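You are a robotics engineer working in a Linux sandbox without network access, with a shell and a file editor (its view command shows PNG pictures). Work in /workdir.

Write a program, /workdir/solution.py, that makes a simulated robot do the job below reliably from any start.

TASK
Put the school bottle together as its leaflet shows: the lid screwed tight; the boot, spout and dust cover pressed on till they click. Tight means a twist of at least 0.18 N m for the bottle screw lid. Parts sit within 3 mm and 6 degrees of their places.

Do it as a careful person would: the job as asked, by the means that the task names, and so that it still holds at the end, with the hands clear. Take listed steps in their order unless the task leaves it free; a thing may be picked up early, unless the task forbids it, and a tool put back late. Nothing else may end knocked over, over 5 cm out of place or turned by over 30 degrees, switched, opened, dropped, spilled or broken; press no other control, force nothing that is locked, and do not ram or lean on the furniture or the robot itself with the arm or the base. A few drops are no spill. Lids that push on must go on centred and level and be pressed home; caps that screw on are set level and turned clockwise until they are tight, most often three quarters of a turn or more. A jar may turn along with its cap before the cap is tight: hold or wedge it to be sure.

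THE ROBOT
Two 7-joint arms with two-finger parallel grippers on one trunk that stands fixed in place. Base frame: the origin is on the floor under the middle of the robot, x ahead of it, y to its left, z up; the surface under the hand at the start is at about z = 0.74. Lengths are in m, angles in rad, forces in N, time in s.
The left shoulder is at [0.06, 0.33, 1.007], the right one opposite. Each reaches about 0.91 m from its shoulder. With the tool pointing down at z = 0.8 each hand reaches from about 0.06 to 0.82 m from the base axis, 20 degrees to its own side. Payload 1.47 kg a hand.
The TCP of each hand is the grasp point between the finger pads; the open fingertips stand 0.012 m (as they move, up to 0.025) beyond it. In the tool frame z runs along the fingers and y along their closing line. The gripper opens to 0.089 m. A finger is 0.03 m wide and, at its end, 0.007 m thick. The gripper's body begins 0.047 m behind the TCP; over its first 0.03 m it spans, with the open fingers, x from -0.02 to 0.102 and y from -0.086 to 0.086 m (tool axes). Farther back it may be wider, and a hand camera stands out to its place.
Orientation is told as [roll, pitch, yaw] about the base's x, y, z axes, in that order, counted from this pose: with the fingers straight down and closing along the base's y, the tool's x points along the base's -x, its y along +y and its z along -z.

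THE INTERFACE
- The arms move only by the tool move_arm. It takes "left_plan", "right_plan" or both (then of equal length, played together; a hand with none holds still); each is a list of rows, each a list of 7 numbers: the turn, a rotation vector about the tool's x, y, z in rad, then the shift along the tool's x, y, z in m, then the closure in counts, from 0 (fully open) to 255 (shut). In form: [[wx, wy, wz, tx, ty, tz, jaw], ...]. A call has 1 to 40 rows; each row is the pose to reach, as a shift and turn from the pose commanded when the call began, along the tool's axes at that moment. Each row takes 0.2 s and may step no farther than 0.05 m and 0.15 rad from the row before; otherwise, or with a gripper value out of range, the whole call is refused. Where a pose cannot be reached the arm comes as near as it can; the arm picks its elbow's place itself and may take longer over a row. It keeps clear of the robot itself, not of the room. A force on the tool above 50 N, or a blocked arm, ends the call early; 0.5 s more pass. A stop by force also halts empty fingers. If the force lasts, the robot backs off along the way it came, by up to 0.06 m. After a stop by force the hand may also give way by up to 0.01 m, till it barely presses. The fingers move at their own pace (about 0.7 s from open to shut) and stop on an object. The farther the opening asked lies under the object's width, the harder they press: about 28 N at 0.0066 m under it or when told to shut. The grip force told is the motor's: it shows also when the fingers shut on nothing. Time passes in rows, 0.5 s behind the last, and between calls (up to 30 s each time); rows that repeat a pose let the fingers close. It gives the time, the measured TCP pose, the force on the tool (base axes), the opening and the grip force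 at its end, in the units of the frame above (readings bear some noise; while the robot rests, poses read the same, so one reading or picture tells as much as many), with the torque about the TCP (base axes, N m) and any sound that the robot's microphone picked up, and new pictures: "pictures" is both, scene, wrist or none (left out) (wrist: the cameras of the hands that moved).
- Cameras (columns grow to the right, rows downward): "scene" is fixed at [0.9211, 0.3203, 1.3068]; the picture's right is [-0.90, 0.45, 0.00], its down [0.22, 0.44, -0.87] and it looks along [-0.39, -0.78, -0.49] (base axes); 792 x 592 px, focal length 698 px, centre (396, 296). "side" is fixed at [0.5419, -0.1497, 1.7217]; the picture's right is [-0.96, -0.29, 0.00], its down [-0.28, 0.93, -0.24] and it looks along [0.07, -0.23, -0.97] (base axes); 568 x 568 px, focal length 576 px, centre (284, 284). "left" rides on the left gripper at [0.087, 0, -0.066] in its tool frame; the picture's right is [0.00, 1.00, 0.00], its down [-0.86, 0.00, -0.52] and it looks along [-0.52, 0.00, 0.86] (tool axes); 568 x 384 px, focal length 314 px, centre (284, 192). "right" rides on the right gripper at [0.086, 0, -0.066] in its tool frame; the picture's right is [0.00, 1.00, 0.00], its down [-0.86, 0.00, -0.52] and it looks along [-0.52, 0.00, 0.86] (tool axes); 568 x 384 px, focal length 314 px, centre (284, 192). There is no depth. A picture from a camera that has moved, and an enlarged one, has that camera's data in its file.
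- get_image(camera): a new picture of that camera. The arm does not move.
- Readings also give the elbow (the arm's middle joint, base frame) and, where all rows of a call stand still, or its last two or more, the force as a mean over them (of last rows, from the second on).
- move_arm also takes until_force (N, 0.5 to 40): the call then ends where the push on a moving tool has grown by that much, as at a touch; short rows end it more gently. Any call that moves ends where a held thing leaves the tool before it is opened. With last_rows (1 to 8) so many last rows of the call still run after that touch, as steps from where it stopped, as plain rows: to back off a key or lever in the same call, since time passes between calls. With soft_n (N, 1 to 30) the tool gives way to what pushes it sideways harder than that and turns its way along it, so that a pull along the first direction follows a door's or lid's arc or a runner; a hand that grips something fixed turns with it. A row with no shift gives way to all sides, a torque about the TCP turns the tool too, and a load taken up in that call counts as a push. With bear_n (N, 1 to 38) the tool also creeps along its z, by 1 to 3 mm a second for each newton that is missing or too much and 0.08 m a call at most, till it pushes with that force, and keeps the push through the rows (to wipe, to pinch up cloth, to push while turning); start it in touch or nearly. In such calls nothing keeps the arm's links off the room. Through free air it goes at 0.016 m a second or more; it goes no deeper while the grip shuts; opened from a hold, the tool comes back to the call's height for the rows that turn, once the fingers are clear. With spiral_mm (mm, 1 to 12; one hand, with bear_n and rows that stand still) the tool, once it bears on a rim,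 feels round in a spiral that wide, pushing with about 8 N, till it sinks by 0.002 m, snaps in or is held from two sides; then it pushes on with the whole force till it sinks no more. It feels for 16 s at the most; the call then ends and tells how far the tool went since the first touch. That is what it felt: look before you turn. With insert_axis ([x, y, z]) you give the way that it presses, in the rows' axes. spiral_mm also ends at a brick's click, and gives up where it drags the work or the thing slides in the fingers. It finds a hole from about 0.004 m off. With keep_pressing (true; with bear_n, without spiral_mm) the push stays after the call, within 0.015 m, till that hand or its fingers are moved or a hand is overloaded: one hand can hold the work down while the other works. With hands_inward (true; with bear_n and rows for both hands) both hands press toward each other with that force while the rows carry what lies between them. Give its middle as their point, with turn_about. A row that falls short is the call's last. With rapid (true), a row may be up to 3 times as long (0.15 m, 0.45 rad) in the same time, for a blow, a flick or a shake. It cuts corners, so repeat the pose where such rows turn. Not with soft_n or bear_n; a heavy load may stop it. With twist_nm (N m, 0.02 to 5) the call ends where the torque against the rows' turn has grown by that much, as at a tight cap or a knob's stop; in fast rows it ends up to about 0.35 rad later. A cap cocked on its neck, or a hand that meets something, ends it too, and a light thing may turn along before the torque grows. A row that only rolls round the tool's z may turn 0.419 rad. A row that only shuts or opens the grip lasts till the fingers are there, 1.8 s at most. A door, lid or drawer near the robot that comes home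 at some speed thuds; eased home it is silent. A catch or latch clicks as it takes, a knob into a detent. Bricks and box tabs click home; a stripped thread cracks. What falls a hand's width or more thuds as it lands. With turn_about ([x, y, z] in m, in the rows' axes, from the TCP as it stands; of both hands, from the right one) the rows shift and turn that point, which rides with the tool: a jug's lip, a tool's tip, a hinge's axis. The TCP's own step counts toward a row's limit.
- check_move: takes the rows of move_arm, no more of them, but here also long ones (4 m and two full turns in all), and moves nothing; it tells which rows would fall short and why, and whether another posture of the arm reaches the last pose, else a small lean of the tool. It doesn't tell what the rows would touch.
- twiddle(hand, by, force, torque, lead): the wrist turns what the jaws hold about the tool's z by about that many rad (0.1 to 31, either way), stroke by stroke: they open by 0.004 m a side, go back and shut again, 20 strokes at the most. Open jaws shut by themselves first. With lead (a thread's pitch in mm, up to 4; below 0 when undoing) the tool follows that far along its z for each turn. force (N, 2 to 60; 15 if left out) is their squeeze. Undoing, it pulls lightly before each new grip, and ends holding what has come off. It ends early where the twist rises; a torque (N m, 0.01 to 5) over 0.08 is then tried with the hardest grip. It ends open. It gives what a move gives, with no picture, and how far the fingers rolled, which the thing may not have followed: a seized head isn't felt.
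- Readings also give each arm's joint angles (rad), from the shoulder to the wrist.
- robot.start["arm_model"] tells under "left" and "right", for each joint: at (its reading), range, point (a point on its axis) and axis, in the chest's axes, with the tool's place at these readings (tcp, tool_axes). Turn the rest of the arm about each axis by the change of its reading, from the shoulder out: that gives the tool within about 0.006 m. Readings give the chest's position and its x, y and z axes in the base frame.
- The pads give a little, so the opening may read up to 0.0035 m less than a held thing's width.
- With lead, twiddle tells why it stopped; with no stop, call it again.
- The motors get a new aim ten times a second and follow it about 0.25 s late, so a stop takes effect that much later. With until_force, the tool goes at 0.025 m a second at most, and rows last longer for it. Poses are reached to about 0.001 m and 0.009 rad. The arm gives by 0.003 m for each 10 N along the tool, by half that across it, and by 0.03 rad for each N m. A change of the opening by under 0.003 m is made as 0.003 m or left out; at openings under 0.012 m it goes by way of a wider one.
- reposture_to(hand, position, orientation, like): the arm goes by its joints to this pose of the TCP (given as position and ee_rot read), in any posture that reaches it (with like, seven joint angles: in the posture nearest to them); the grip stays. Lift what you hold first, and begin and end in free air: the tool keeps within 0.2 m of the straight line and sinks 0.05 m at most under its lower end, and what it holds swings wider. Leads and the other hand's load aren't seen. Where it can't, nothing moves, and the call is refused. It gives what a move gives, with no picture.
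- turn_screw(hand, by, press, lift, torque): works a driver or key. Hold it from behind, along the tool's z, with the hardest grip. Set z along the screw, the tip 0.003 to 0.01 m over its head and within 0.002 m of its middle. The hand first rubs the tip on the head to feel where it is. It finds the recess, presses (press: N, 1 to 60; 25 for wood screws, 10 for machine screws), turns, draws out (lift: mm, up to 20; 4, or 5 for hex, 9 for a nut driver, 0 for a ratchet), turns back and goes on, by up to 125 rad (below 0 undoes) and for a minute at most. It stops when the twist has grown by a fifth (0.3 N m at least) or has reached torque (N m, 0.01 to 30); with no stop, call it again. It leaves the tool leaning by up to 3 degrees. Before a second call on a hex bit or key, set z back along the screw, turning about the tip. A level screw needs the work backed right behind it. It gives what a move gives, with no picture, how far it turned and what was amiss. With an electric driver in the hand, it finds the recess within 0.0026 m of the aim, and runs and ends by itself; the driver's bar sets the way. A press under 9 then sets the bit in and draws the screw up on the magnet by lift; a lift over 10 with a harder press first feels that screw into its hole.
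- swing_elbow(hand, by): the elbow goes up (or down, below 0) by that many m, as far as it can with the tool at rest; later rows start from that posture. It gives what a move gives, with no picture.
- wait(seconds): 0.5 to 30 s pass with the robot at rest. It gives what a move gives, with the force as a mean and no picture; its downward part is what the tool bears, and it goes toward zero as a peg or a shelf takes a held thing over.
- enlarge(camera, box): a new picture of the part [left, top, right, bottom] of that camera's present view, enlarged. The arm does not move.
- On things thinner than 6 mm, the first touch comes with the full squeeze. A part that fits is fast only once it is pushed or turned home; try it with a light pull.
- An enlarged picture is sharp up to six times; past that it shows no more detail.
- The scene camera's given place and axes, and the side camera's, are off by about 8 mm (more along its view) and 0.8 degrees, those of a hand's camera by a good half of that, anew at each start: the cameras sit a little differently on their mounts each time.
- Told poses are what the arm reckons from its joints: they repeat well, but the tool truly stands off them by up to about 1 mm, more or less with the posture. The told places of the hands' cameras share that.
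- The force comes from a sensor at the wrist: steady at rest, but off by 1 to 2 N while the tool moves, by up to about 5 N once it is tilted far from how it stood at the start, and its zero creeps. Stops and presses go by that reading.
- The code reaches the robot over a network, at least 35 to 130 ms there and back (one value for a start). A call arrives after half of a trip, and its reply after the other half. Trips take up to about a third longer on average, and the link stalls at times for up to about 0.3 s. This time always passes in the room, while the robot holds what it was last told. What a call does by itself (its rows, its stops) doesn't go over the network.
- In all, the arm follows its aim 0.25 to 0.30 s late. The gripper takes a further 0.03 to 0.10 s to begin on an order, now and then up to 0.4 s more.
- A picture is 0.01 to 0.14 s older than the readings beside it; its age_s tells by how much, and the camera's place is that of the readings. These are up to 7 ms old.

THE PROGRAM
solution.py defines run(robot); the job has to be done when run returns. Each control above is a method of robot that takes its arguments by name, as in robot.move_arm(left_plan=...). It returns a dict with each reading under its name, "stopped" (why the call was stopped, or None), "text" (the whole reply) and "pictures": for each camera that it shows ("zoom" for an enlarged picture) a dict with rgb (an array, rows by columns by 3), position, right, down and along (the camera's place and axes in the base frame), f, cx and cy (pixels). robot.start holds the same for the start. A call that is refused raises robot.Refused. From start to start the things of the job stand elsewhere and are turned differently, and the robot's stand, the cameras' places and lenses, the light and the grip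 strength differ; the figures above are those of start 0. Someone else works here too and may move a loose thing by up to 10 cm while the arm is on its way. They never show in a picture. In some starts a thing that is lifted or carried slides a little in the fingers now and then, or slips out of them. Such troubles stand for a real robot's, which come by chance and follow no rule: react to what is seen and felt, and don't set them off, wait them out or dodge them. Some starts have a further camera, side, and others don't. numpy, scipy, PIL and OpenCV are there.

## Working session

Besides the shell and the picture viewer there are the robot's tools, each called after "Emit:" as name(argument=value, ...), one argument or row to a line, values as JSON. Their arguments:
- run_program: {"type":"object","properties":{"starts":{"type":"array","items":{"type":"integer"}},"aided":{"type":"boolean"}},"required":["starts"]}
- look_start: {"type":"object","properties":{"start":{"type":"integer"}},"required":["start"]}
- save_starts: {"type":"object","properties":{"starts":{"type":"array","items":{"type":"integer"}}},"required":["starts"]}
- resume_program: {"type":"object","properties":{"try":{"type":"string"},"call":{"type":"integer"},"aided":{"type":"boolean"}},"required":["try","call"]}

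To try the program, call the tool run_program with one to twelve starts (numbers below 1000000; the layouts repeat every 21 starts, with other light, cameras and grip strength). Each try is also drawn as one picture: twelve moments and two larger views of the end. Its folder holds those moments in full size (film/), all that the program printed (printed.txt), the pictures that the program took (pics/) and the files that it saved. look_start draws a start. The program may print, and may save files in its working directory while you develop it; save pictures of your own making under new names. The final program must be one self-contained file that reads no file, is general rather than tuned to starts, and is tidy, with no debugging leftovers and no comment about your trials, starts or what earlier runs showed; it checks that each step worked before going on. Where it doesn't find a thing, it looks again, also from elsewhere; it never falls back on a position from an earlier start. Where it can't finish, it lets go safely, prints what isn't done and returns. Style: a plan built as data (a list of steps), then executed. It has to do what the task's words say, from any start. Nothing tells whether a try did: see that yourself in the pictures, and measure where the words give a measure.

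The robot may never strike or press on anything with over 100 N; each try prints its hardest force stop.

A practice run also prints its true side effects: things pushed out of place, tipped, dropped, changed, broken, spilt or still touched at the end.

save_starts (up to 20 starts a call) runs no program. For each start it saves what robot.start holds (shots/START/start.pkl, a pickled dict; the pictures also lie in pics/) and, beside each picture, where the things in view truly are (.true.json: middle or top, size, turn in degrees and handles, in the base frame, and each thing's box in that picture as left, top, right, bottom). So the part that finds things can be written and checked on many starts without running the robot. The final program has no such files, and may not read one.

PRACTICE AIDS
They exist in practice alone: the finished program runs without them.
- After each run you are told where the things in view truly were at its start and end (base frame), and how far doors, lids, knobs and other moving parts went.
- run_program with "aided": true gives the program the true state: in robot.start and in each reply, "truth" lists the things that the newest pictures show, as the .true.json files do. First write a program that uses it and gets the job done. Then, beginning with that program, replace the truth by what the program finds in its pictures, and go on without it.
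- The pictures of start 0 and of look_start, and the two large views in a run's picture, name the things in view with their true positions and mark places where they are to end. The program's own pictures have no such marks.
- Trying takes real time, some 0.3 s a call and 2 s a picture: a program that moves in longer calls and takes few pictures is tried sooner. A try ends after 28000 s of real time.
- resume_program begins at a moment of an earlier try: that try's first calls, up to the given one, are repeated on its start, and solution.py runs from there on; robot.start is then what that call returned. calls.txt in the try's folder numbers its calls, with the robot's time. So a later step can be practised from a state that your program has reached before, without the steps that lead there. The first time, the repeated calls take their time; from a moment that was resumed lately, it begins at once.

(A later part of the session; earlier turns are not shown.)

View /workdir/dev/m0.png

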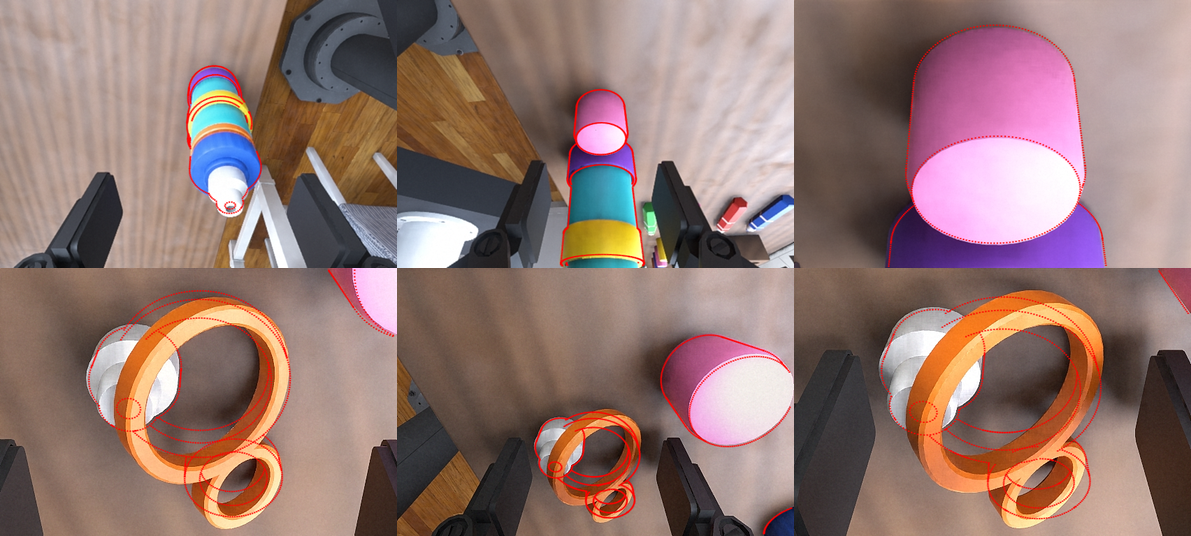

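```bash
cd /workdir; wc -l src/*.py; cat dev/build.sh; cat src/60_job.py
```

```text
    7 src/00_head.py
  202 src/10_geo.py
  100 src/20_parts.py
  359 src/30_view.py
  174 src/40_arm.py
  242 src/50_bench.py
  661 src/60_job.py
 1745 total
#!/bin/bash
# build.sh | build.sh final | build.sh RUN CALL [step text]
cd /workdir
if [ "$1" = final ]; then cat src/*.py | grep -vE '^\s*log\(' > solution.py; else cat src/*.py dev/hook.py > solution.py; fi
if [ -n "$2" ]; then python - "$@" >> solution.py <<'F'
import sys,glob,pickle,zlib,base64
s=pickle.load(open(glob.glob('runs/%s*/states.pkl'%sys.argv[1])[0],'rb'))[int(sys.argv[2])]
if len(sys.argv)>3: s['text']=sys.argv[3]
s['start']['pictures']['right']['rgb']=s['start']['pictures']['right']['rgb']*0
print('\nimport zlib,base64\n_RESUME=_pk.loads(zlib.decompress(base64.b64decode(%r)))'%base64.b64encode(zlib.compress(pickle.dumps(s))))
F
fi
python -c "import ast;ast.parse(open('solution.py').read())" && wc -lc solution.py
# ---------------------------------------------------------------- handling

LEAD = 0.37 * MM    # how far the lid sinks for each radian
TIGHT = 0.3         # N m to tighten it to


class Job(Bench):
    holding = False     # whether the left hand is at the bottle
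    hemmed_in = False   # whether the hand has found no way to a part

    def hold_pose(self, place):
        """The left hand round the bottle between boot and band, nearly level, its camera on top.

        It comes in at an angle to its arm, which keeps the wrist joints off their ends.
        """
        yaw = bearing(place - self.left.shoulder) - 0.4
        return Pose(flat(place) + (self.level + 0.052) * UP - 0.006 * heading(yaw), tool(yaw + np.pi, 0.14 - np.pi / 2))

    def spot_worth(self, spot, work):
        """How well a spot suits the work: both hands reach it, and it is clear of the parts and the edge."""
        cell = np.clip((spot - self.grid[0, 0])[:2] / self.cell, 0, np.array(self.room.shape) - 1)
        margin = self.room[tuple(cell.astype(int))]
        left, right = (np.linalg.norm(flat(spot - arm.shoulder)) for arm in (self.left, self.right))
        if margin < 0.045 or left > 0.82 or not 0.3 < right < 0.6:
            return -np.inf
        ahead = unit(flat(self.hold_pose(spot).axis))
        worth = 2 * min(margin, 0.07) + 0.3 * min(margin, 0.11)
        for part, pose in self.places.items():
            offset = flat(pose.apply(part.middle) - spot)
            distance = np.linalg.norm(offset)
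            if part is not work:
                worth -= 5 * max(0, 0.06 + (0.035 if part is BOTTLE else part.size) - distance)
            if part not in (work, BOTTLE):
                worth -= 0.7 * max(0, 0.14 - distance)
            if part in (LID, SPOUT, COVER):
                worth -= 1.5 * max(0, 0.13 - np.linalg.norm(offset - np.clip(offset @ ahead, -0.25, 0) * ahead))
        return worth - 5 * max(0, 0.15 - np.linalg.norm(flat(self.clutter - spot), axis=1).min(initial=1))

    def choose_spot(self, work):
        spot = max(self.grid[::2, ::2].reshape(-1, 3), key=lambda spot: self.spot_worth(spot, work))
        log("spot", spot, self.spot_worth(spot, work))
        if self.spot_worth(spot, work) == -np.inf:
            raise Retry("there is no clear spot in reach of both hands")
        self.spot = flat(spot) + self.level * UP

    def survey(self):
        self.park_left()
        views = self.survey_views()
        self.camera.balance(views)
        rough = {part: found[0][0] for part in PARTS
                 if (found := candidates(views, part, self.level, [0.0])) and found[0][1] > 0.55}
        if self.camera.dazzled:
            views = [self.scene_view()]
            self.align(views[0], rough)
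        else:
            calibrate(views, rough, 5 * MM, 0.008)
        log("mount", self.camera.mount * 1e3, len(rough))
        self.places, self.upright = {}, set(PARTS)
        self.search(views)

    def feel_table(self):
        arm = self.right
        self.choose_spot(BOOT)
        arm.opening = 0.0
        touch = min((Pose(self.spot + fingertip(0) * UP, tool(arm.middle_yaw(self.spot) + swing))
                     for swing in np.linspace(-2.4, 2.4, 13)),
                    key=lambda pose: -self.clearance([pose], 0.02, self.obstacles()))
        self.travel(touch + 0.06 * UP)
        arm.move(touch + 0.012 * UP, until_force=6)
        touched = not arm.move(touch + -0.015 * UP, step=0.0015, until_force=3)
        rise = arm.pose.p[2] - fingertip(0) - 0.5 * MM - self.level
        log("table", rise)
        arm.move(touch + 0.06 * UP)
        if not touched or rise > 0.01:
            raise Retry("there is no bare table at the chosen spot")
        self.level += rise
        self.spot = self.spot + rise * UP
        self.places = {part: pose + rise * UP for part, pose in self.places.items()}

    # ---- taking a part

    def grasp_at(self, part, pose, R):
        """The tool pose that has the part between the pads, their lowest corner at the part's grip height."""
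        slope = R[:, 0] @ pose.axis
        across = -0.007 * np.clip(slope / 0.4, -1, 1)
        crossing = pose.apply((part.tip + (0.015 - abs(across)) * abs(slope)) * UP)
        return Pose(crossing - R @ [across, 0, fingertip(part.width)], R)

    def backed(self, part, grasp):
        """The pose from which the fingers go straight in to the grasp."""
        behind = grasp.local(self.places[part].apply(part.cloud))[:, 2].min()
        return grasp + (behind - fingertip(part.width) - 0.03) * grasp.axis

    def plan_grasp(self, part):
        arm, pose, options = self.right, self.places[part], []
        others = self.obstacles(part)
        if LOOP in part.members:
            along_loop = bearing(pose.R @ part.members[LOOP].R[:, 0])
            yaws = along_loop + np.add.outer([0, np.pi], np.linspace(-0.3, 0.3, 5)).ravel()
        else:
            yaws = arm.middle_yaw(pose.p) + np.linspace(-2.6, 2.6, 27)
        for yaw, pitch in itertools.product(yaws, (0, -0.1, -0.2, -0.3, -0.42, -0.55, -0.7, -0.85, 0.15, 0.3, 0.5)):
            grasp = self.grasp_at(part, pose, tool(yaw, pitch))
            above = self.backed(part, grasp)
            if arm.reaches(grasp + 0.01 * UP) and arm.reaches(above):
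                cost = abs(pitch) + 0.01 * abs(arm.swing(grasp) - arm.swing(arm.pose)) + 0.02 * (pitch > 0)
                options.append((cost, grasp, above))
        best, best_cost = None, np.inf
        for cost, grasp, above in sorted(options, key=lambda option: option[0]):
            if cost >= best_cost:
                break
            way = arm.line(above, grasp, 0.02) + [above]
            gap = self.clearance(way, part.width + 0.02, others)
            cost += 4 * max(0, 0.03 - gap) + 100 * max(0, 0.008 - gap)
            cost += 6 * max(0, 0.035 - self.clearance(way, part.width + 0.02, self.clutter))
            if cost < best_cost and gap > 0.001:
                best, best_cost = grasp, cost
        if best is None:
            self.hemmed_in = True
            raise Retry(f"no way to take the {part.name}")
        log("grasp", part, arm.swing(best), arm.angles(best)[1:], best_cost)
        return best

    @staticmethod
    def opening_for(part, width):
        return min(WIDEST, max(part.width, width - 0.004) + 0.02)

    def take(self, part, planned, width):
        """Grip the part as planned, wherever the camera now shows it, and lift it."""
        arm, grip = self.right, self.places[part].inverse() * planned
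        arm.opening = self.opening_for(part, width)
        self.travel(self.backed(part, planned))
        grasp = self.locate(self.check_places(self.look()), part) * grip
        arm.move(self.backed(part, grasp))
        if not arm.move(grasp, step=0.005, until_force=6):
            raise Retry(f"the hand met something on its way to the {part.name}")
        pose = self.locate(self.look(), part)
        arm.settle(pose * grip, 0.5 * MM)
        arm.grip(width - max(0.012, part.give + 0.004))
        log("closed", part, arm.width, arm.squeeze, arm.force, arm.joints)
        del self.places[part]
        if arm.squeeze < 3 or not arm.opening < arm.width < width + 0.003:
            raise Retry(f"the {part.name} is not between the fingers")
        arm.held, self.in_hand = part, arm.pose.inverse() * pose
        self.in_hand.p[1] -= self.in_hand.apply(part.middle)[1]
        if not arm.move(arm.pose + 0.012 * UP):
            raise Retry(f"the {part.name} did not come up")

    def pick(self, part):
        self.set_upright(part)
        self.take(part, self.plan_grasp(part), part.width)

    # ---- a part that has fallen over

    def turning_grips(self, part, lean, height):
        """Grips at a height of a part that lies at a lean, each with the most upright pose that it can set down.

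        The best come first. The last ones can only carry the part as it lies.
        """
        fallen, girth, options = part.resting(lean, 0, 0 * UP), part.girth(height), []
        tipping = lean - 0.5 if lean > 2 else 0.9 * np.arctan2(part.girth(0), part.height)
        ends = [part.resting(less, 0, 0 * UP) for less in np.arange(0, tipping, 0.1)] + [fallen]
        for yaw, pitch, across, depth in itertools.product((0, np.pi), np.arange(-1.2, 1.21, 0.1),
                                                           (-0.008, 0, 0.008), (0.004, 0.008, 0.012)):
            R = tool(yaw, pitch)
            grasp = Pose(fallen.apply(height * UP) - R @ [across, 0, fingertip(girth) - depth], R)
            grip = fallen.inverse() * grasp
            if headroom(grasp, girth) > 0 and self.clearance([grip], girth + 0.004, part.cloud) > 0.0015:
                end = next(end for end in ends if headroom(end * grip, girth) > -0.006)
                drop = max(0, -headroom(end * grip, girth))
                options.append((end.lean + 20 * drop + 10 * (abs(across) - depth), grip, end + drop * UP))
        return [option[1:] for option in sorted(options, key=lambda option: option[0])]

    def plan_turn(self, part, place):
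        """How to take a fallen part and set it down at `place`, as upright as the hand can turn it.

        Returns the two tool poses and the part's width at the grip. To reach one that lies far out, the hand
        rolls round it or takes it near its foot.
        """
        arm, pose = self.right, self.places[part]
        others, centre = np.vstack([self.obstacles(part), self.clutter]), flat(pose.apply(part.middle))
        spins = np.arange(0, 2 * np.pi, 0.3) if pose.lean > 3 else [bearing(pose.axis)]
        lies = [part.resting(pose.lean, spin, centre + self.level * UP) for spin in spins]
        sideways = arm.middle_yaw(place) + np.add.outer([0, 0.4, -0.4, 0.8, -0.8], [np.pi / 2, -np.pi / 2]).ravel()

        def forearm_clear(pose):
            forearm = np.linspace(arm.wrist(pose), arm.shoulder, 12)
            return np.linalg.norm(forearm[:, None] - others[::10], axis=2).min() > 0.075

        def first_free(poses, opening):
            ways = ([pose, pose + -0.06 * pose.axis, pose + 0.05 * UP] for pose in poses)
            return next((way[0] for way in ways if all(map(arm.reaches, way)) and forearm_clear(way[0])
                         and self.clearance(way, opening, others) > 0.006), None)

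        for height in (part.waist, min(part.waist, 0.025)):
            girth, grips = part.girth(height), self.turning_grips(part, pose.lean, height)
            opening = self.opening_for(part, girth)
            for roll, (grip, end) in itertools.product((0, 0.25, -0.25, 0.5, -0.5), grips):
                grasps = (lie * Pose(0 * UP, turn(roll * UP)) * grip for lie in lies)
                grasp = first_free((grasp for grasp in grasps
                                    if min(headroom(grasp, gap, self.level) for gap in (girth, opening)) > 0), opening)
                put = grasp and first_free((Pose(place, turn(spin * UP)) * end * grip for spin in sideways), opening)
                if put:
                    log("turn", part, np.degrees(pose.lean), np.degrees(end.lean), height, roll, arm.angles(grasp), arm.swing(grasp), arm.angles(put), arm.swing(put), grip.inverse().apply(height * UP) * 1e3)
                    return grasp, put, girth
        self.hemmed_in = True
        raise Retry(f"no way to take the fallen {part.name}")

    def straighten(self):
        """Rise and point the fingers down again the way they leant, so that the wrist does not turn over."""
        arm = self.right
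        self.travel(self.cleared(Pose(flat(arm.pose.p) + (self.level + 0.15) * UP, tool(arm.angles(arm.pose)[0]))))
        log("  joints", arm.joints)

    def set_upright(self, part):
        """Make sure that a part stands on its foot, turning it back with a new grip for each quarter turn."""
        point = self.place(part).apply(part.middle)
        for _ in range(5):
            if part in self.upright or not part.leans:
                return self.upright.add(part)
            self.examine(part, point)
            if self.places[part].lean < 0.2:
                return self.upright.add(part)
            point = self.free_place()
            grasp, put, girth = self.plan_turn(part, point)
            self.take(part, grasp, girth)
            self.straighten()
            self.set_down(put, 0.04)
            self.straighten()
            self.right.untwist()
        raise Retry(f"the {part.name} does not stay upright")

    # ---- putting a part

    def see_load(self, view):
        """Measure how the held part sits in the fingers now."""
        part, axes = self.right.held.gripped(self.in_hand.R[1], self.right.width), view.hand.R
        taken = view.hand * self.in_hand
        fits = [fit([view], part, taken + -sunk * UP, SLID_IN_HAND, axes, 4 * MM) for sunk in (0, 0.006, 0.012)]
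        rough, _ = max(fits, key=lambda item: item[1])
        pose, support = fit_either(self.zoom(view, part, rough), part, taken, STILL_IN_HAND, SLID_IN_HAND, axes, rough)
        share = coverage(view, part, pose) or 0
        log("load", part, support, share)
        if support < 0.3 or share < 0.15:
            raise Retry(f"the {part.name} is not in the fingers as it was taken")
        self.in_hand = view.hand.inverse() * pose

    def release(self):
        arm, part = self.right, self.right.held
        self.places[part] = arm.pose * self.in_hand
        arm.grip(max(part.width, arm.width) + 0.012)
        arm.held = None
        self.withdraw()

    def withdraw(self):
        """Back the open fingers out along their axis, till they are over the things near them."""
        arm = self.right
        cloud = self.obstacles()
        near = cloud[np.linalg.norm(flat(cloud - arm.pose.p), axis=1) < 0.04]
        depth = fingertip(0) + 0.012 - arm.pose.local(near)[:, 2].min(initial=1)
        if depth > 0:
            arm.move(arm.drawn_in(arm.pose + -min(depth, 0.12) * arm.pose.axis), step=0.015)

    def aside(self, pose, distance):
        """The pose, moved so that the camera sees past the held part to what would lie under it."""
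        return pose + -distance * unit(flat(pose.R[:, 0]))
< truncated lines 289-381 >
..."Take the part and leave it on the work, trying a little to each side if it does not enter."""
        arm, rise = self.right, part.entry - part.seat + 0.012
        self.pick(part)
        offsets = [0 * UP, 0 * UP] + [1.5 * MM * heading(angle) for angle in np.radians([0, 180, 60, 240, 120, 300])]
        for offset in offsets:
            R = self.plan_put(self.place(self.work).p + part.seat * UP, rise)
            self.travel(self.peek(Pose(self.places[self.work].p + (part.seat + rise) * UP, R) * self.in_hand.inverse()))
            view = self.look()
            self.see_load(view)
            put = Pose(self.locate(view, self.work).p + part.seat * UP + offset, R) * self.in_hand.inverse()
            arm.move(put + rise * UP, step=0.012, until_force=8)
            arm.settle(put + (rise - 0.007) * UP)
            short = self.lower(put)
            if short < (0.003 if part is COVER else part.entry - part.seat - 0.0025) and self.work_is_there():
                self.upright.discard(part)
                return self.release()
            arm.move(put + rise * UP, step=0.004)
        raise Retry(f"the {part.name} does not go on")

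    def overlook(self, height):
        """Look down on the work from just over the given height."""
        arm, foot = self.right, self.place(self.work).p
        yaw = arm.middle_yaw(foot) + np.clip(arm.swing(arm.pose), -2.5, 2.5)
        self.travel(arm.drawn_in(Pose(foot + (height + 0.035) * UP, tool(yaw))))
        return self.look()

    def inspect(self, part, short):
        """Whether the part sits on the work, about `short` over its seat. If so it counts to the work from now on."""
        under = self.work.under if part in self.work.members else self.work
        foot = self.place(self.work)
        spin = bearing(foot.R.T @ self.places[part].R[:, 0]) if part in self.places else 0.0
        seat = Pose((part.seat + short) * UP, turn(spin * UP))
        both = under.plus(part, seat)
        view, screens = self.overlook(both.height), self.bodies(self.work, part)
        foot, _, close = self.measure(view, both, foot, screens)
        screens.append((under.solids, foot))
        pose, support = fit_either(close, part, foot * seat, ON_TABLE, ON_BOTTLE, screens=screens)
        share, off = coverage(view, part, pose, screens) or 0, foot.inverse() * pose + -seat.p
        log("inspect", part, foot, _, "off", off.p * 1e3, np.degrees(pose.lean), support, share)
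        proud, shift = off.p[2] + part.width / 2 * np.sin(pose.lean), flat(off.apply(part.middle))
        if support < 0.35 or share < 0.15 or proud > 3 * MM or np.linalg.norm(shift) > part.play + 2.5 * MM:
            return False
        self.places = {other: place for other, place in self.places.items() if other not in (self.work, part)}
        shift = unit(shift) * min(np.linalg.norm(shift), part.play)
        self.work = under.plus(part, Pose(shift + (part.seat + max(0, short + off.p[2])) * UP,
                                          turn(bearing(off.R[:, 0]) * UP)))
        self.places[self.work] = foot
        return True

    def push_down(self, part, done):
        """Push on the part with the fingertips, harder step by step, till `done` says so.

        The bottle's rim is too thin for that: they close on its neck and push on its shoulder.
        """
        arm, by_neck, ledge = self.right, part is BOTTLE, part.seat + (part.ledge or part.height)
        highest = max(self.work.height, 0 if part in self.work.members else part.entry + part.height)
        foot = self.locate(self.overlook(highest), self.work).p
        home = Pose(foot + (ledge + fingertip(part.rim)) * UP, tool(arm.angles(arm.pose)[0]))
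        over = home + (highest - ledge + 0.006) * UP
        arm.grip(part.rim + 0.012 * by_neck)
        arm.settle(over)
        if by_neck:
            if not arm.move(home + 0.004 * UP, step=0.004, until_force=6):
                raise Retry("the hand met something on its way to the neck")
            arm.grip(part.rim - 0.012)
            if abs(arm.width - part.rim) > 0.004:
                raise Retry("the neck is not between the fingers")
        if not arm.move(home + -0.003 * UP, step=0.0015, until_force=3):
            for _ in range(60):
                arm.push(home, 2.5 * MM)
                log("  press", (arm.pose.p - home.p) * 1e3, arm.force, arm.width)
                short = arm.pose.p[2] - home.p[2]
                if done(short) or arm.force[2] > 40 or short < -0.004 or arm.stopped and not arm.lost_touch:
                    break
            arm.relax()
        if by_neck:
            arm.grip(part.rim + 0.012)
        arm.move(over + 0.006 * UP, step=0.005)

    def distance_to_work(self, part):
        return np.linalg.norm(flat(self.places[part].apply(part.middle) - self.place(self.work).p))

    def perched(self, part):
        """Whether the part is on the work already, home or not. If it was seen elsewhere, its colour is no proof."""
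        elsewhere = part in self.places and self.distance_to_work(part) > 0.03
        if elsewhere and part in self.upright:
            return False
        view, screens = self.overlook(max(self.work.height, part.entry + part.height)), self.bodies(part)
        poses = [Pose(self.places[self.work].p + height * UP, turn(spin * UP))
                 for height in np.arange(part.seat, part.entry + 0.004, 0.003) for spin in part.spins(0, 24)]
        shares = [coverage(view, part, pose, screens) or 0 for pose in poses]
        pose = poses[np.argmax(shares)]
        log("perched", part, max(shares), elsewhere)
        if max(shares) < 0.45:
            return False
        if elsewhere and fit([self.zoom(view, part, pose)], part, pose, ON_BOTTLE, screens=screens)[1] < 0.4:
            return False
        self.places[part] = pose
        return True

    def put_on(self, part):
        if not self.perched(part):
            self.bring(part)
        if not self.inspect(part, part.short):
            if not self.perched(part):
                raise Retry(f"the {part.name} has come off")
            self.push_down(part, lambda short: short < part.short + 0.002 and self.right.force[2] > 10)
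            if not self.inspect(part, part.short):
                raise Retry(f"the {part.name} is not in its place")

    def press(self, part):
        """Press till the part clicks.

        A pop tells that the part or the boot has come loose, and calls for one more click. A push on the lid
        gives that of the boot.
        """
        def clicked(*_):
            return self.sounds.count("snap") > self.sounds.count("pop")

        for pushed in (part, LID if LID in self.work.members else part):
            if not clicked():
                self.push_down(pushed, clicked)
        if not self.inspect(part, 0.0):
            raise Retry(f"the {part.name} is not in its place")
        if not clicked():
            raise Retry(f"the {part.name} did not click home")
        self.sounds.clear()

    # ---- the lid

    def park_left(self):
        self.left.move(Pose(self.left.shoulder + [0.3, -0.08, 0.08], tool(0.5)), step=0.04)
        self.holding = False

    def hold_bottle(self):
        arm, grasp = self.left, self.hold_pose(self.place(self.work).p)
        back = -unit(flat(grasp.axis))
        self.travel(self.right.drawn_in(self.right.pose + (0.06 * UP - 0.11 * back)))
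        self.holding = True
        arm.move(grasp + 0.12 * back + 0.2 * UP)
        if not arm.move(grasp + 0.09 * back, until_force=12):
            raise Retry("the left hand met something")
        grasp = self.hold_pose(self.locate(self.overlook(self.work.height), self.work).p)
        if not arm.move(grasp, step=0.005, until_force=8):
            raise Retry("the left hand met something")
        arm.settle(grasp, 0.5 * MM)
        arm.grip(0.04)
        log("left", (arm.pose.p - grasp.p) * 1e3, arm.width, arm.squeeze, arm.force)
        if not 0.049 < arm.width < 0.057:
            raise Retry("the left hand has not got the bottle")

    def let_go_bottle(self):
        arm, back = self.left, -unit(flat(self.left.pose.axis))
        if self.holding:
            arm.grip(WIDEST)
            arm.move(arm.pose + 0.1 * back, step=0.015)
            arm.move(arm.pose + 0.03 * back + 0.2 * UP)
            self.park_left()

    def stroke(self, axis):
        """Turn the lid clockwise as far as the wrist goes. Returns the angle, and whether it got tight."""
        arm, start = self.right, self.right.swing(self.right.pose)

        def turned(angles):
            poses = (arm.aim.turned(turn(-angle * UP), axis) + -LEAD * angle * UP for angle in angles)
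            return list(itertools.takewhile(lambda pose: arm.reaches(pose) and arm.swing(pose) > -SWING, poses))

        while poses := turned(0.05 * np.arange(1, 37)):
            arm.play(poses, loaded=True, twist_nm=0.13)
            log("turn", start - arm.swing(arm.pose), arm.pose.p * 1e3, arm.force, arm.moment, bool(arm.stopped))
            for _ in range(8 if arm.stopped else 0):
                arm.play((turned([0.02]) or [arm.aim]) * 2, loaded=True)
                log("tighten", arm.moment)
                if arm.moment[2] > TIGHT:
                    return start - arm.swing(arm.pose), True
        return start - arm.swing(arm.pose), False

    def grip_lid(self, axis, height, swing):
        arm = self.right
        grasp = self.grasp_at(LID, Pose(axis + height * UP), tool(arm.middle_yaw(axis) + swing))
        if not arm.move(grasp, step=0.004, **({"until_force": 6} if arm.pose.p[2] > grasp.p[2] + 0.004 else {})):
            raise Retry("the hand met something on its way to the lid")
        arm.settle(grasp)
        arm.grip(LID.width - 0.012)
        if abs(arm.width - LID.width) > 0.003:
            raise Retry("the lid is not between the fingers")
        return grasp

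    def screw_tight(self):
        arm = self.right
        self.hold_bottle()
        foot = self.place(self.work).p
        arm.opening = LID.width + 0.012
        self.travel(Pose(foot + (self.work.height + 0.035) * UP, tool(arm.middle_yaw(foot) + 2.6)))
        axis, height, turned = self.locate(self.look(), self.work).p, self.work.members[LID].p[2], 0.0
        while True:
            grasp = self.grip_lid(axis, max(height - LEAD * turned, LID.seat), 2.6)
            for _ in range(6):
                if arm.force[2] < 7 and turned == 0:
                    arm.push(grasp, 2 * MM)
            angle, tight = self.stroke(axis)
            turned += angle
            arm.relax()
            arm.grip(LID.width + 0.012)
            if tight or turned > 24 or angle < 1:
                break
        log("screwed", turned, tight)
        self.withdraw()
        if not tight:
            raise Retry("the lid does not get tight")
        if not self.inspect(LID, 0.0):
            raise Retry("the lid is tight before it is down")

    # ---- when something has gone wrong

    def free_hands(self):
        """Set down what the right hand holds, or open it where it is, and take the left hand away."""
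        arm, part = self.right, self.right.held
        if not part or arm.squeeze < 3:
            arm.held = None
            arm.grip(arm.width + 0.012)
            self.withdraw()
        elif part in self.upright:
            arm.untwist()
            self.stand(self.free_place())
        else:
            self.set_down(arm.pose + (self.level - (arm.pose * self.in_hand).apply(part.cloud)[:, 2].min()) * UP, 0.02)
        arm.untwist()
        self.let_go_bottle()

    def free_place(self):
        """Bare table in easy reach, away from the edge and from all things."""
        points, room = self.grid[::2, ::2].reshape(-1, 3), self.room[::2, ::2].ravel()
        usable = (room > 0.04) & (np.linalg.norm(flat(points - self.right.shoulder - AHEAD), axis=1) < 0.26)
        if not usable.any():
            raise Retry("there is no free place on the table")
        points, room = flat(points[usable]) + self.level * UP, room[usable]
        things = np.vstack([self.obstacles()[::20], self.clutter, self.spot])
        gaps = np.linalg.norm(flat(points[:, None] - things), axis=2).min(1)
        reach = np.linalg.norm(flat(points - self.right.shoulder), axis=1)
        return points[np.argmax(np.minimum(gaps, 0.09) + np.minimum(room, 0.12) - 3 * np.maximum(0, reach - 0.58))]

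    def regroup(self):
        """Empty the hands, look at everything anew, and move the work if it stands badly or in the way."""
        self.free_hands()
        self.search([self.scene_view()] if self.camera.dazzled else self.survey_views())
        if self.work:
            hemmed_in, self.hemmed_in, self.spot = self.hemmed_in, False, self.place(self.work).p
            nearest = min((self.distance_to_work(part) for part in self.loose() if part in self.places), default=1)
            stands_badly = SPOUT not in self.work.members and self.spot_worth(self.spot, self.work) < -0.1
            if nearest > 0.03 and (stands_badly or hemmed_in and nearest < 0.16):
                self.take_to_spot(self.work)

    def retire(self):
        self.free_hands()
        self.travel(self.right.rest)


# ---------------------------------------------------------------- the plan

PLAN = [
    ("find the parts and a clear spot", Job.survey),
    ("feel the height of the table", Job.feel_table),
    ("stand the boot on the clear spot", Job.take_to_spot, BOOT),
    ("check the camera against the boot", Job.calibrate_on_boot),
    ("set the bottle in the boot", Job.put_on, BOTTLE),
    ("press the bottle into the boot", Job.press, BOTTLE),
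    ("slide the grip band down the bottle", Job.put_on, BAND),
    ("lay the carry loop round the neck", Job.put_on, LOOP),
    ("hang the fruit basket in the mouth", Job.put_on, BASKET),
    ("set the lid on the neck", Job.put_on, LID),
    ("hold the bottle and screw the lid tight", Job.screw_tight),
    ("let go of the bottle", Job.let_go_bottle),
    ("set the spout on the lid", Job.put_on, SPOUT),
    ("press the spout home", Job.press, SPOUT),
    ("set the dust cover over the spout", Job.put_on, COVER),
    ("press the dust cover home", Job.press, COVER),
    ("take the hands clear", Job.retire),
]
ATTEMPTS = 8


def run(robot):
    job = Job(robot)

    def attempt(text, *actions):
        try:
            for action in actions:
                action()
        except (Retry, robot.Refused) as trouble:
            print(f"{text}: {trouble}")
            log("RETRY", str(trouble))
            return False
        return True

    for number, (text, method, *arguments) in enumerate(PLAN):
        log("==", text)
        step = partial(method, job, *arguments)
        if not (attempt(text, step) or any(attempt(text, job.regroup, step) for _ in range(ATTEMPTS - 1))):
            attempt("let go", job.retire)
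            print("not done: " + "; ".join(step[0] for step in PLAN[number:]))
            return
    print("done")
```

```bash
cd /workdir; sed -n 228,335p src/60_job.py; cat dev/ed.py
```

```text
            self.set_down(put, 0.04)
            self.straighten()
            self.right.untwist()
        raise Retry(f"the {part.name} does not stay upright")

    # ---- putting a part

    def see_load(self, view):
        """Measure how the held part sits in the fingers now."""
        part, axes = self.right.held.gripped(self.in_hand.R[1], self.right.width), view.hand.R
        taken = view.hand * self.in_hand
        fits = [fit([view], part, taken + -sunk * UP, SLID_IN_HAND, axes, 4 * MM) for sunk in (0, 0.006, 0.012)]
        rough, _ = max(fits, key=lambda item: item[1])
        pose, support = fit_either(self.zoom(view, part, rough), part, taken, STILL_IN_HAND, SLID_IN_HAND, axes, rough)
        share = coverage(view, part, pose) or 0
        log("load", part, support, share)
        if support < 0.3 or share < 0.15:
            raise Retry(f"the {part.name} is not in the fingers as it was taken")
        self.in_hand = view.hand.inverse() * pose

    def release(self):
        arm, part = self.right, self.right.held
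        self.places[part] = arm.pose * self.in_hand
        arm.grip(max(part.width, arm.width) + 0.012)
        arm.held = None
        self.withdraw()

    def withdraw(self):
        """Back the open fingers out along their axis, till they are over the things near them."""
        arm = self.right
        cloud = self.obstacles()
        near = cloud[np.linalg.norm(flat(cloud - arm.pose.p), axis=1) < 0.04]
        depth = fingertip(0) + 0.012 - arm.pose.local(near)[:, 2].min(initial=1)
        if depth > 0:
            arm.move(arm.drawn_in(arm.pose + -min(depth, 0.12) * arm.pose.axis), step=0.015)

    def aside(self, pose, distance):
        """The pose, moved so that the camera sees past the held part to what would lie under it."""
        return pose + -distance * unit(flat(pose.R[:, 0]))

    def peek(self, over):
        """The pose beside `over` that shows the camera most of the work."""
        work = self.work
        points = self.places[work].apply(work.cloud[work.cloud[:, 2] > work.height - 0.03])

        def worth(distance):
            pose = self.aside(over, distance)
            view = copy.copy(self.first_view)
            view.told = pose * self.hand_from_camera.inverse()
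            seen = view.sees(points, [(fingers(self.right.width), pose), (self.right.held.solids, pose * self.in_hand)])
            return seen.mean() - 3 * abs(distance) - (not self.right.reaches(pose))

        return self.aside(over, max(np.arange(-0.06, 0.061, 0.005), key=worth))

    def plan_put(self, foot, rise):
        """The tool pose that has the held part's foot at `foot`, coming down by `rise`."""
        arm, part, options = self.right, self.right.held, []
        others = np.vstack([self.obstacles(self.work), self.clutter])
        for spin in np.radians(np.arange(0, 360, 5)):
            put = Pose(foot, turn(spin * UP)) * self.in_hand.inverse()
            way = [put, put + rise * UP, self.aside(put + rise * UP, 0.04)]
            if not all(map(arm.reaches, way)):
                continue
            cost = 50 * max(0, 0.02 - self.clearance(way, part.width + 0.012, others, load=False))
            if part is LOOP:
                cost += abs(wrap(spin - bearing(foot - self.left.shoulder) + np.pi / 2))
            cost += 0.1 * abs(arm.swing(put) - (2.4 if part is LID else arm.swing(arm.pose)))
            options.append((cost, spin))
        if not options:
            raise Retry(f"no way to bring the {part.name} to its place")
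        return turn(min(options)[1] * UP)

    def set_down(self, put, rise):
        """Lower the hand to a pose, or till what it holds meets the table, and let go."""
        self.travel(put + rise * UP)
        self.right.move(put + -0.003 * UP, step=0.002, until_force=3)
        log("stand", (self.right.pose.p - put.p) * 1e3, self.right.width, self.right.joints)
        self.release()

    def stand(self, place):
        part, pose = self.right.held, Pose(place, self.plan_put(place, 0.02))
        self.set_down(pose * self.in_hand.inverse(), 0.02)
        self.places[part] = pose

    def take_to_spot(self, part):
        self.choose_spot(part)
        self.pick(part)
        self.stand(self.spot)
        self.work = part

    def calibrate_on_boot(self):
        """Look at the boot from three sides: it stands in one place only if the camera's mount is right."""
        arm, views, before = self.right, [], self.camera.mount
        for swing in np.array([2.1, 0.0, -2.1]) * (1 if arm.swing(arm.pose) > 0 else -1):
            self.travel(self.cleared(Pose(self.place(BOOT).p + 0.08 * UP, tool(arm.middle_yaw(self.spot) + swing))))
            view = self.look()
            self.places[BOOT], score = slide_to_match(view, BOOT, self.places[BOOT], 0.015, self.bodies(BOOT))
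            if score < 0.4:
                raise Retry("the boot is not where it was")
            views.append(self.zoom(view, BOOT, self.places[BOOT]))
        poses = {BOOT: fit(views, BOOT, self.places[BOOT], ON_TABLE, reach=4 * MM)[0]}
        calibrate(views, poses, 3 * MM, 1e-5)
        supports = [fit([view], BOOT, poses[BOOT], [1e-5] * 6, reach=MM)[1] for view in views]
        log("mount", self.camera.mount * 1e3, np.array(supports))
        log("locate", BOOT, poses[BOOT], 0, 0)
        if min(supports) < 0.4:
            self.camera.mount = before
            raise Retry("the views of the boot do not agree")
import re
def sub(f,a,b):
    f='/workdir/'+f; s=open(f).read(); assert s.count(a)==1,(f,a,s.count(a)); open(f,'w').write(s.replace(a,b))
def between(f,a,z,b):
    """replace from the start of a up to (not including) z"""
    f='/workdir/'+f; s=open(f).read(); assert s.count(a)==1,(f,a,s.count(a)); i=s.index(a); j=s.index(z,i+len(a)) if z else len(s); open(f,'w').write(s[:i]+b+s[j:])
G,P,V,A,B,J,H='src/10_geo.py','src/20_parts.py','src/30_view.py','src/40_arm.py','src/50_bench.py','src/60_job.py','dev/hook.py'
```

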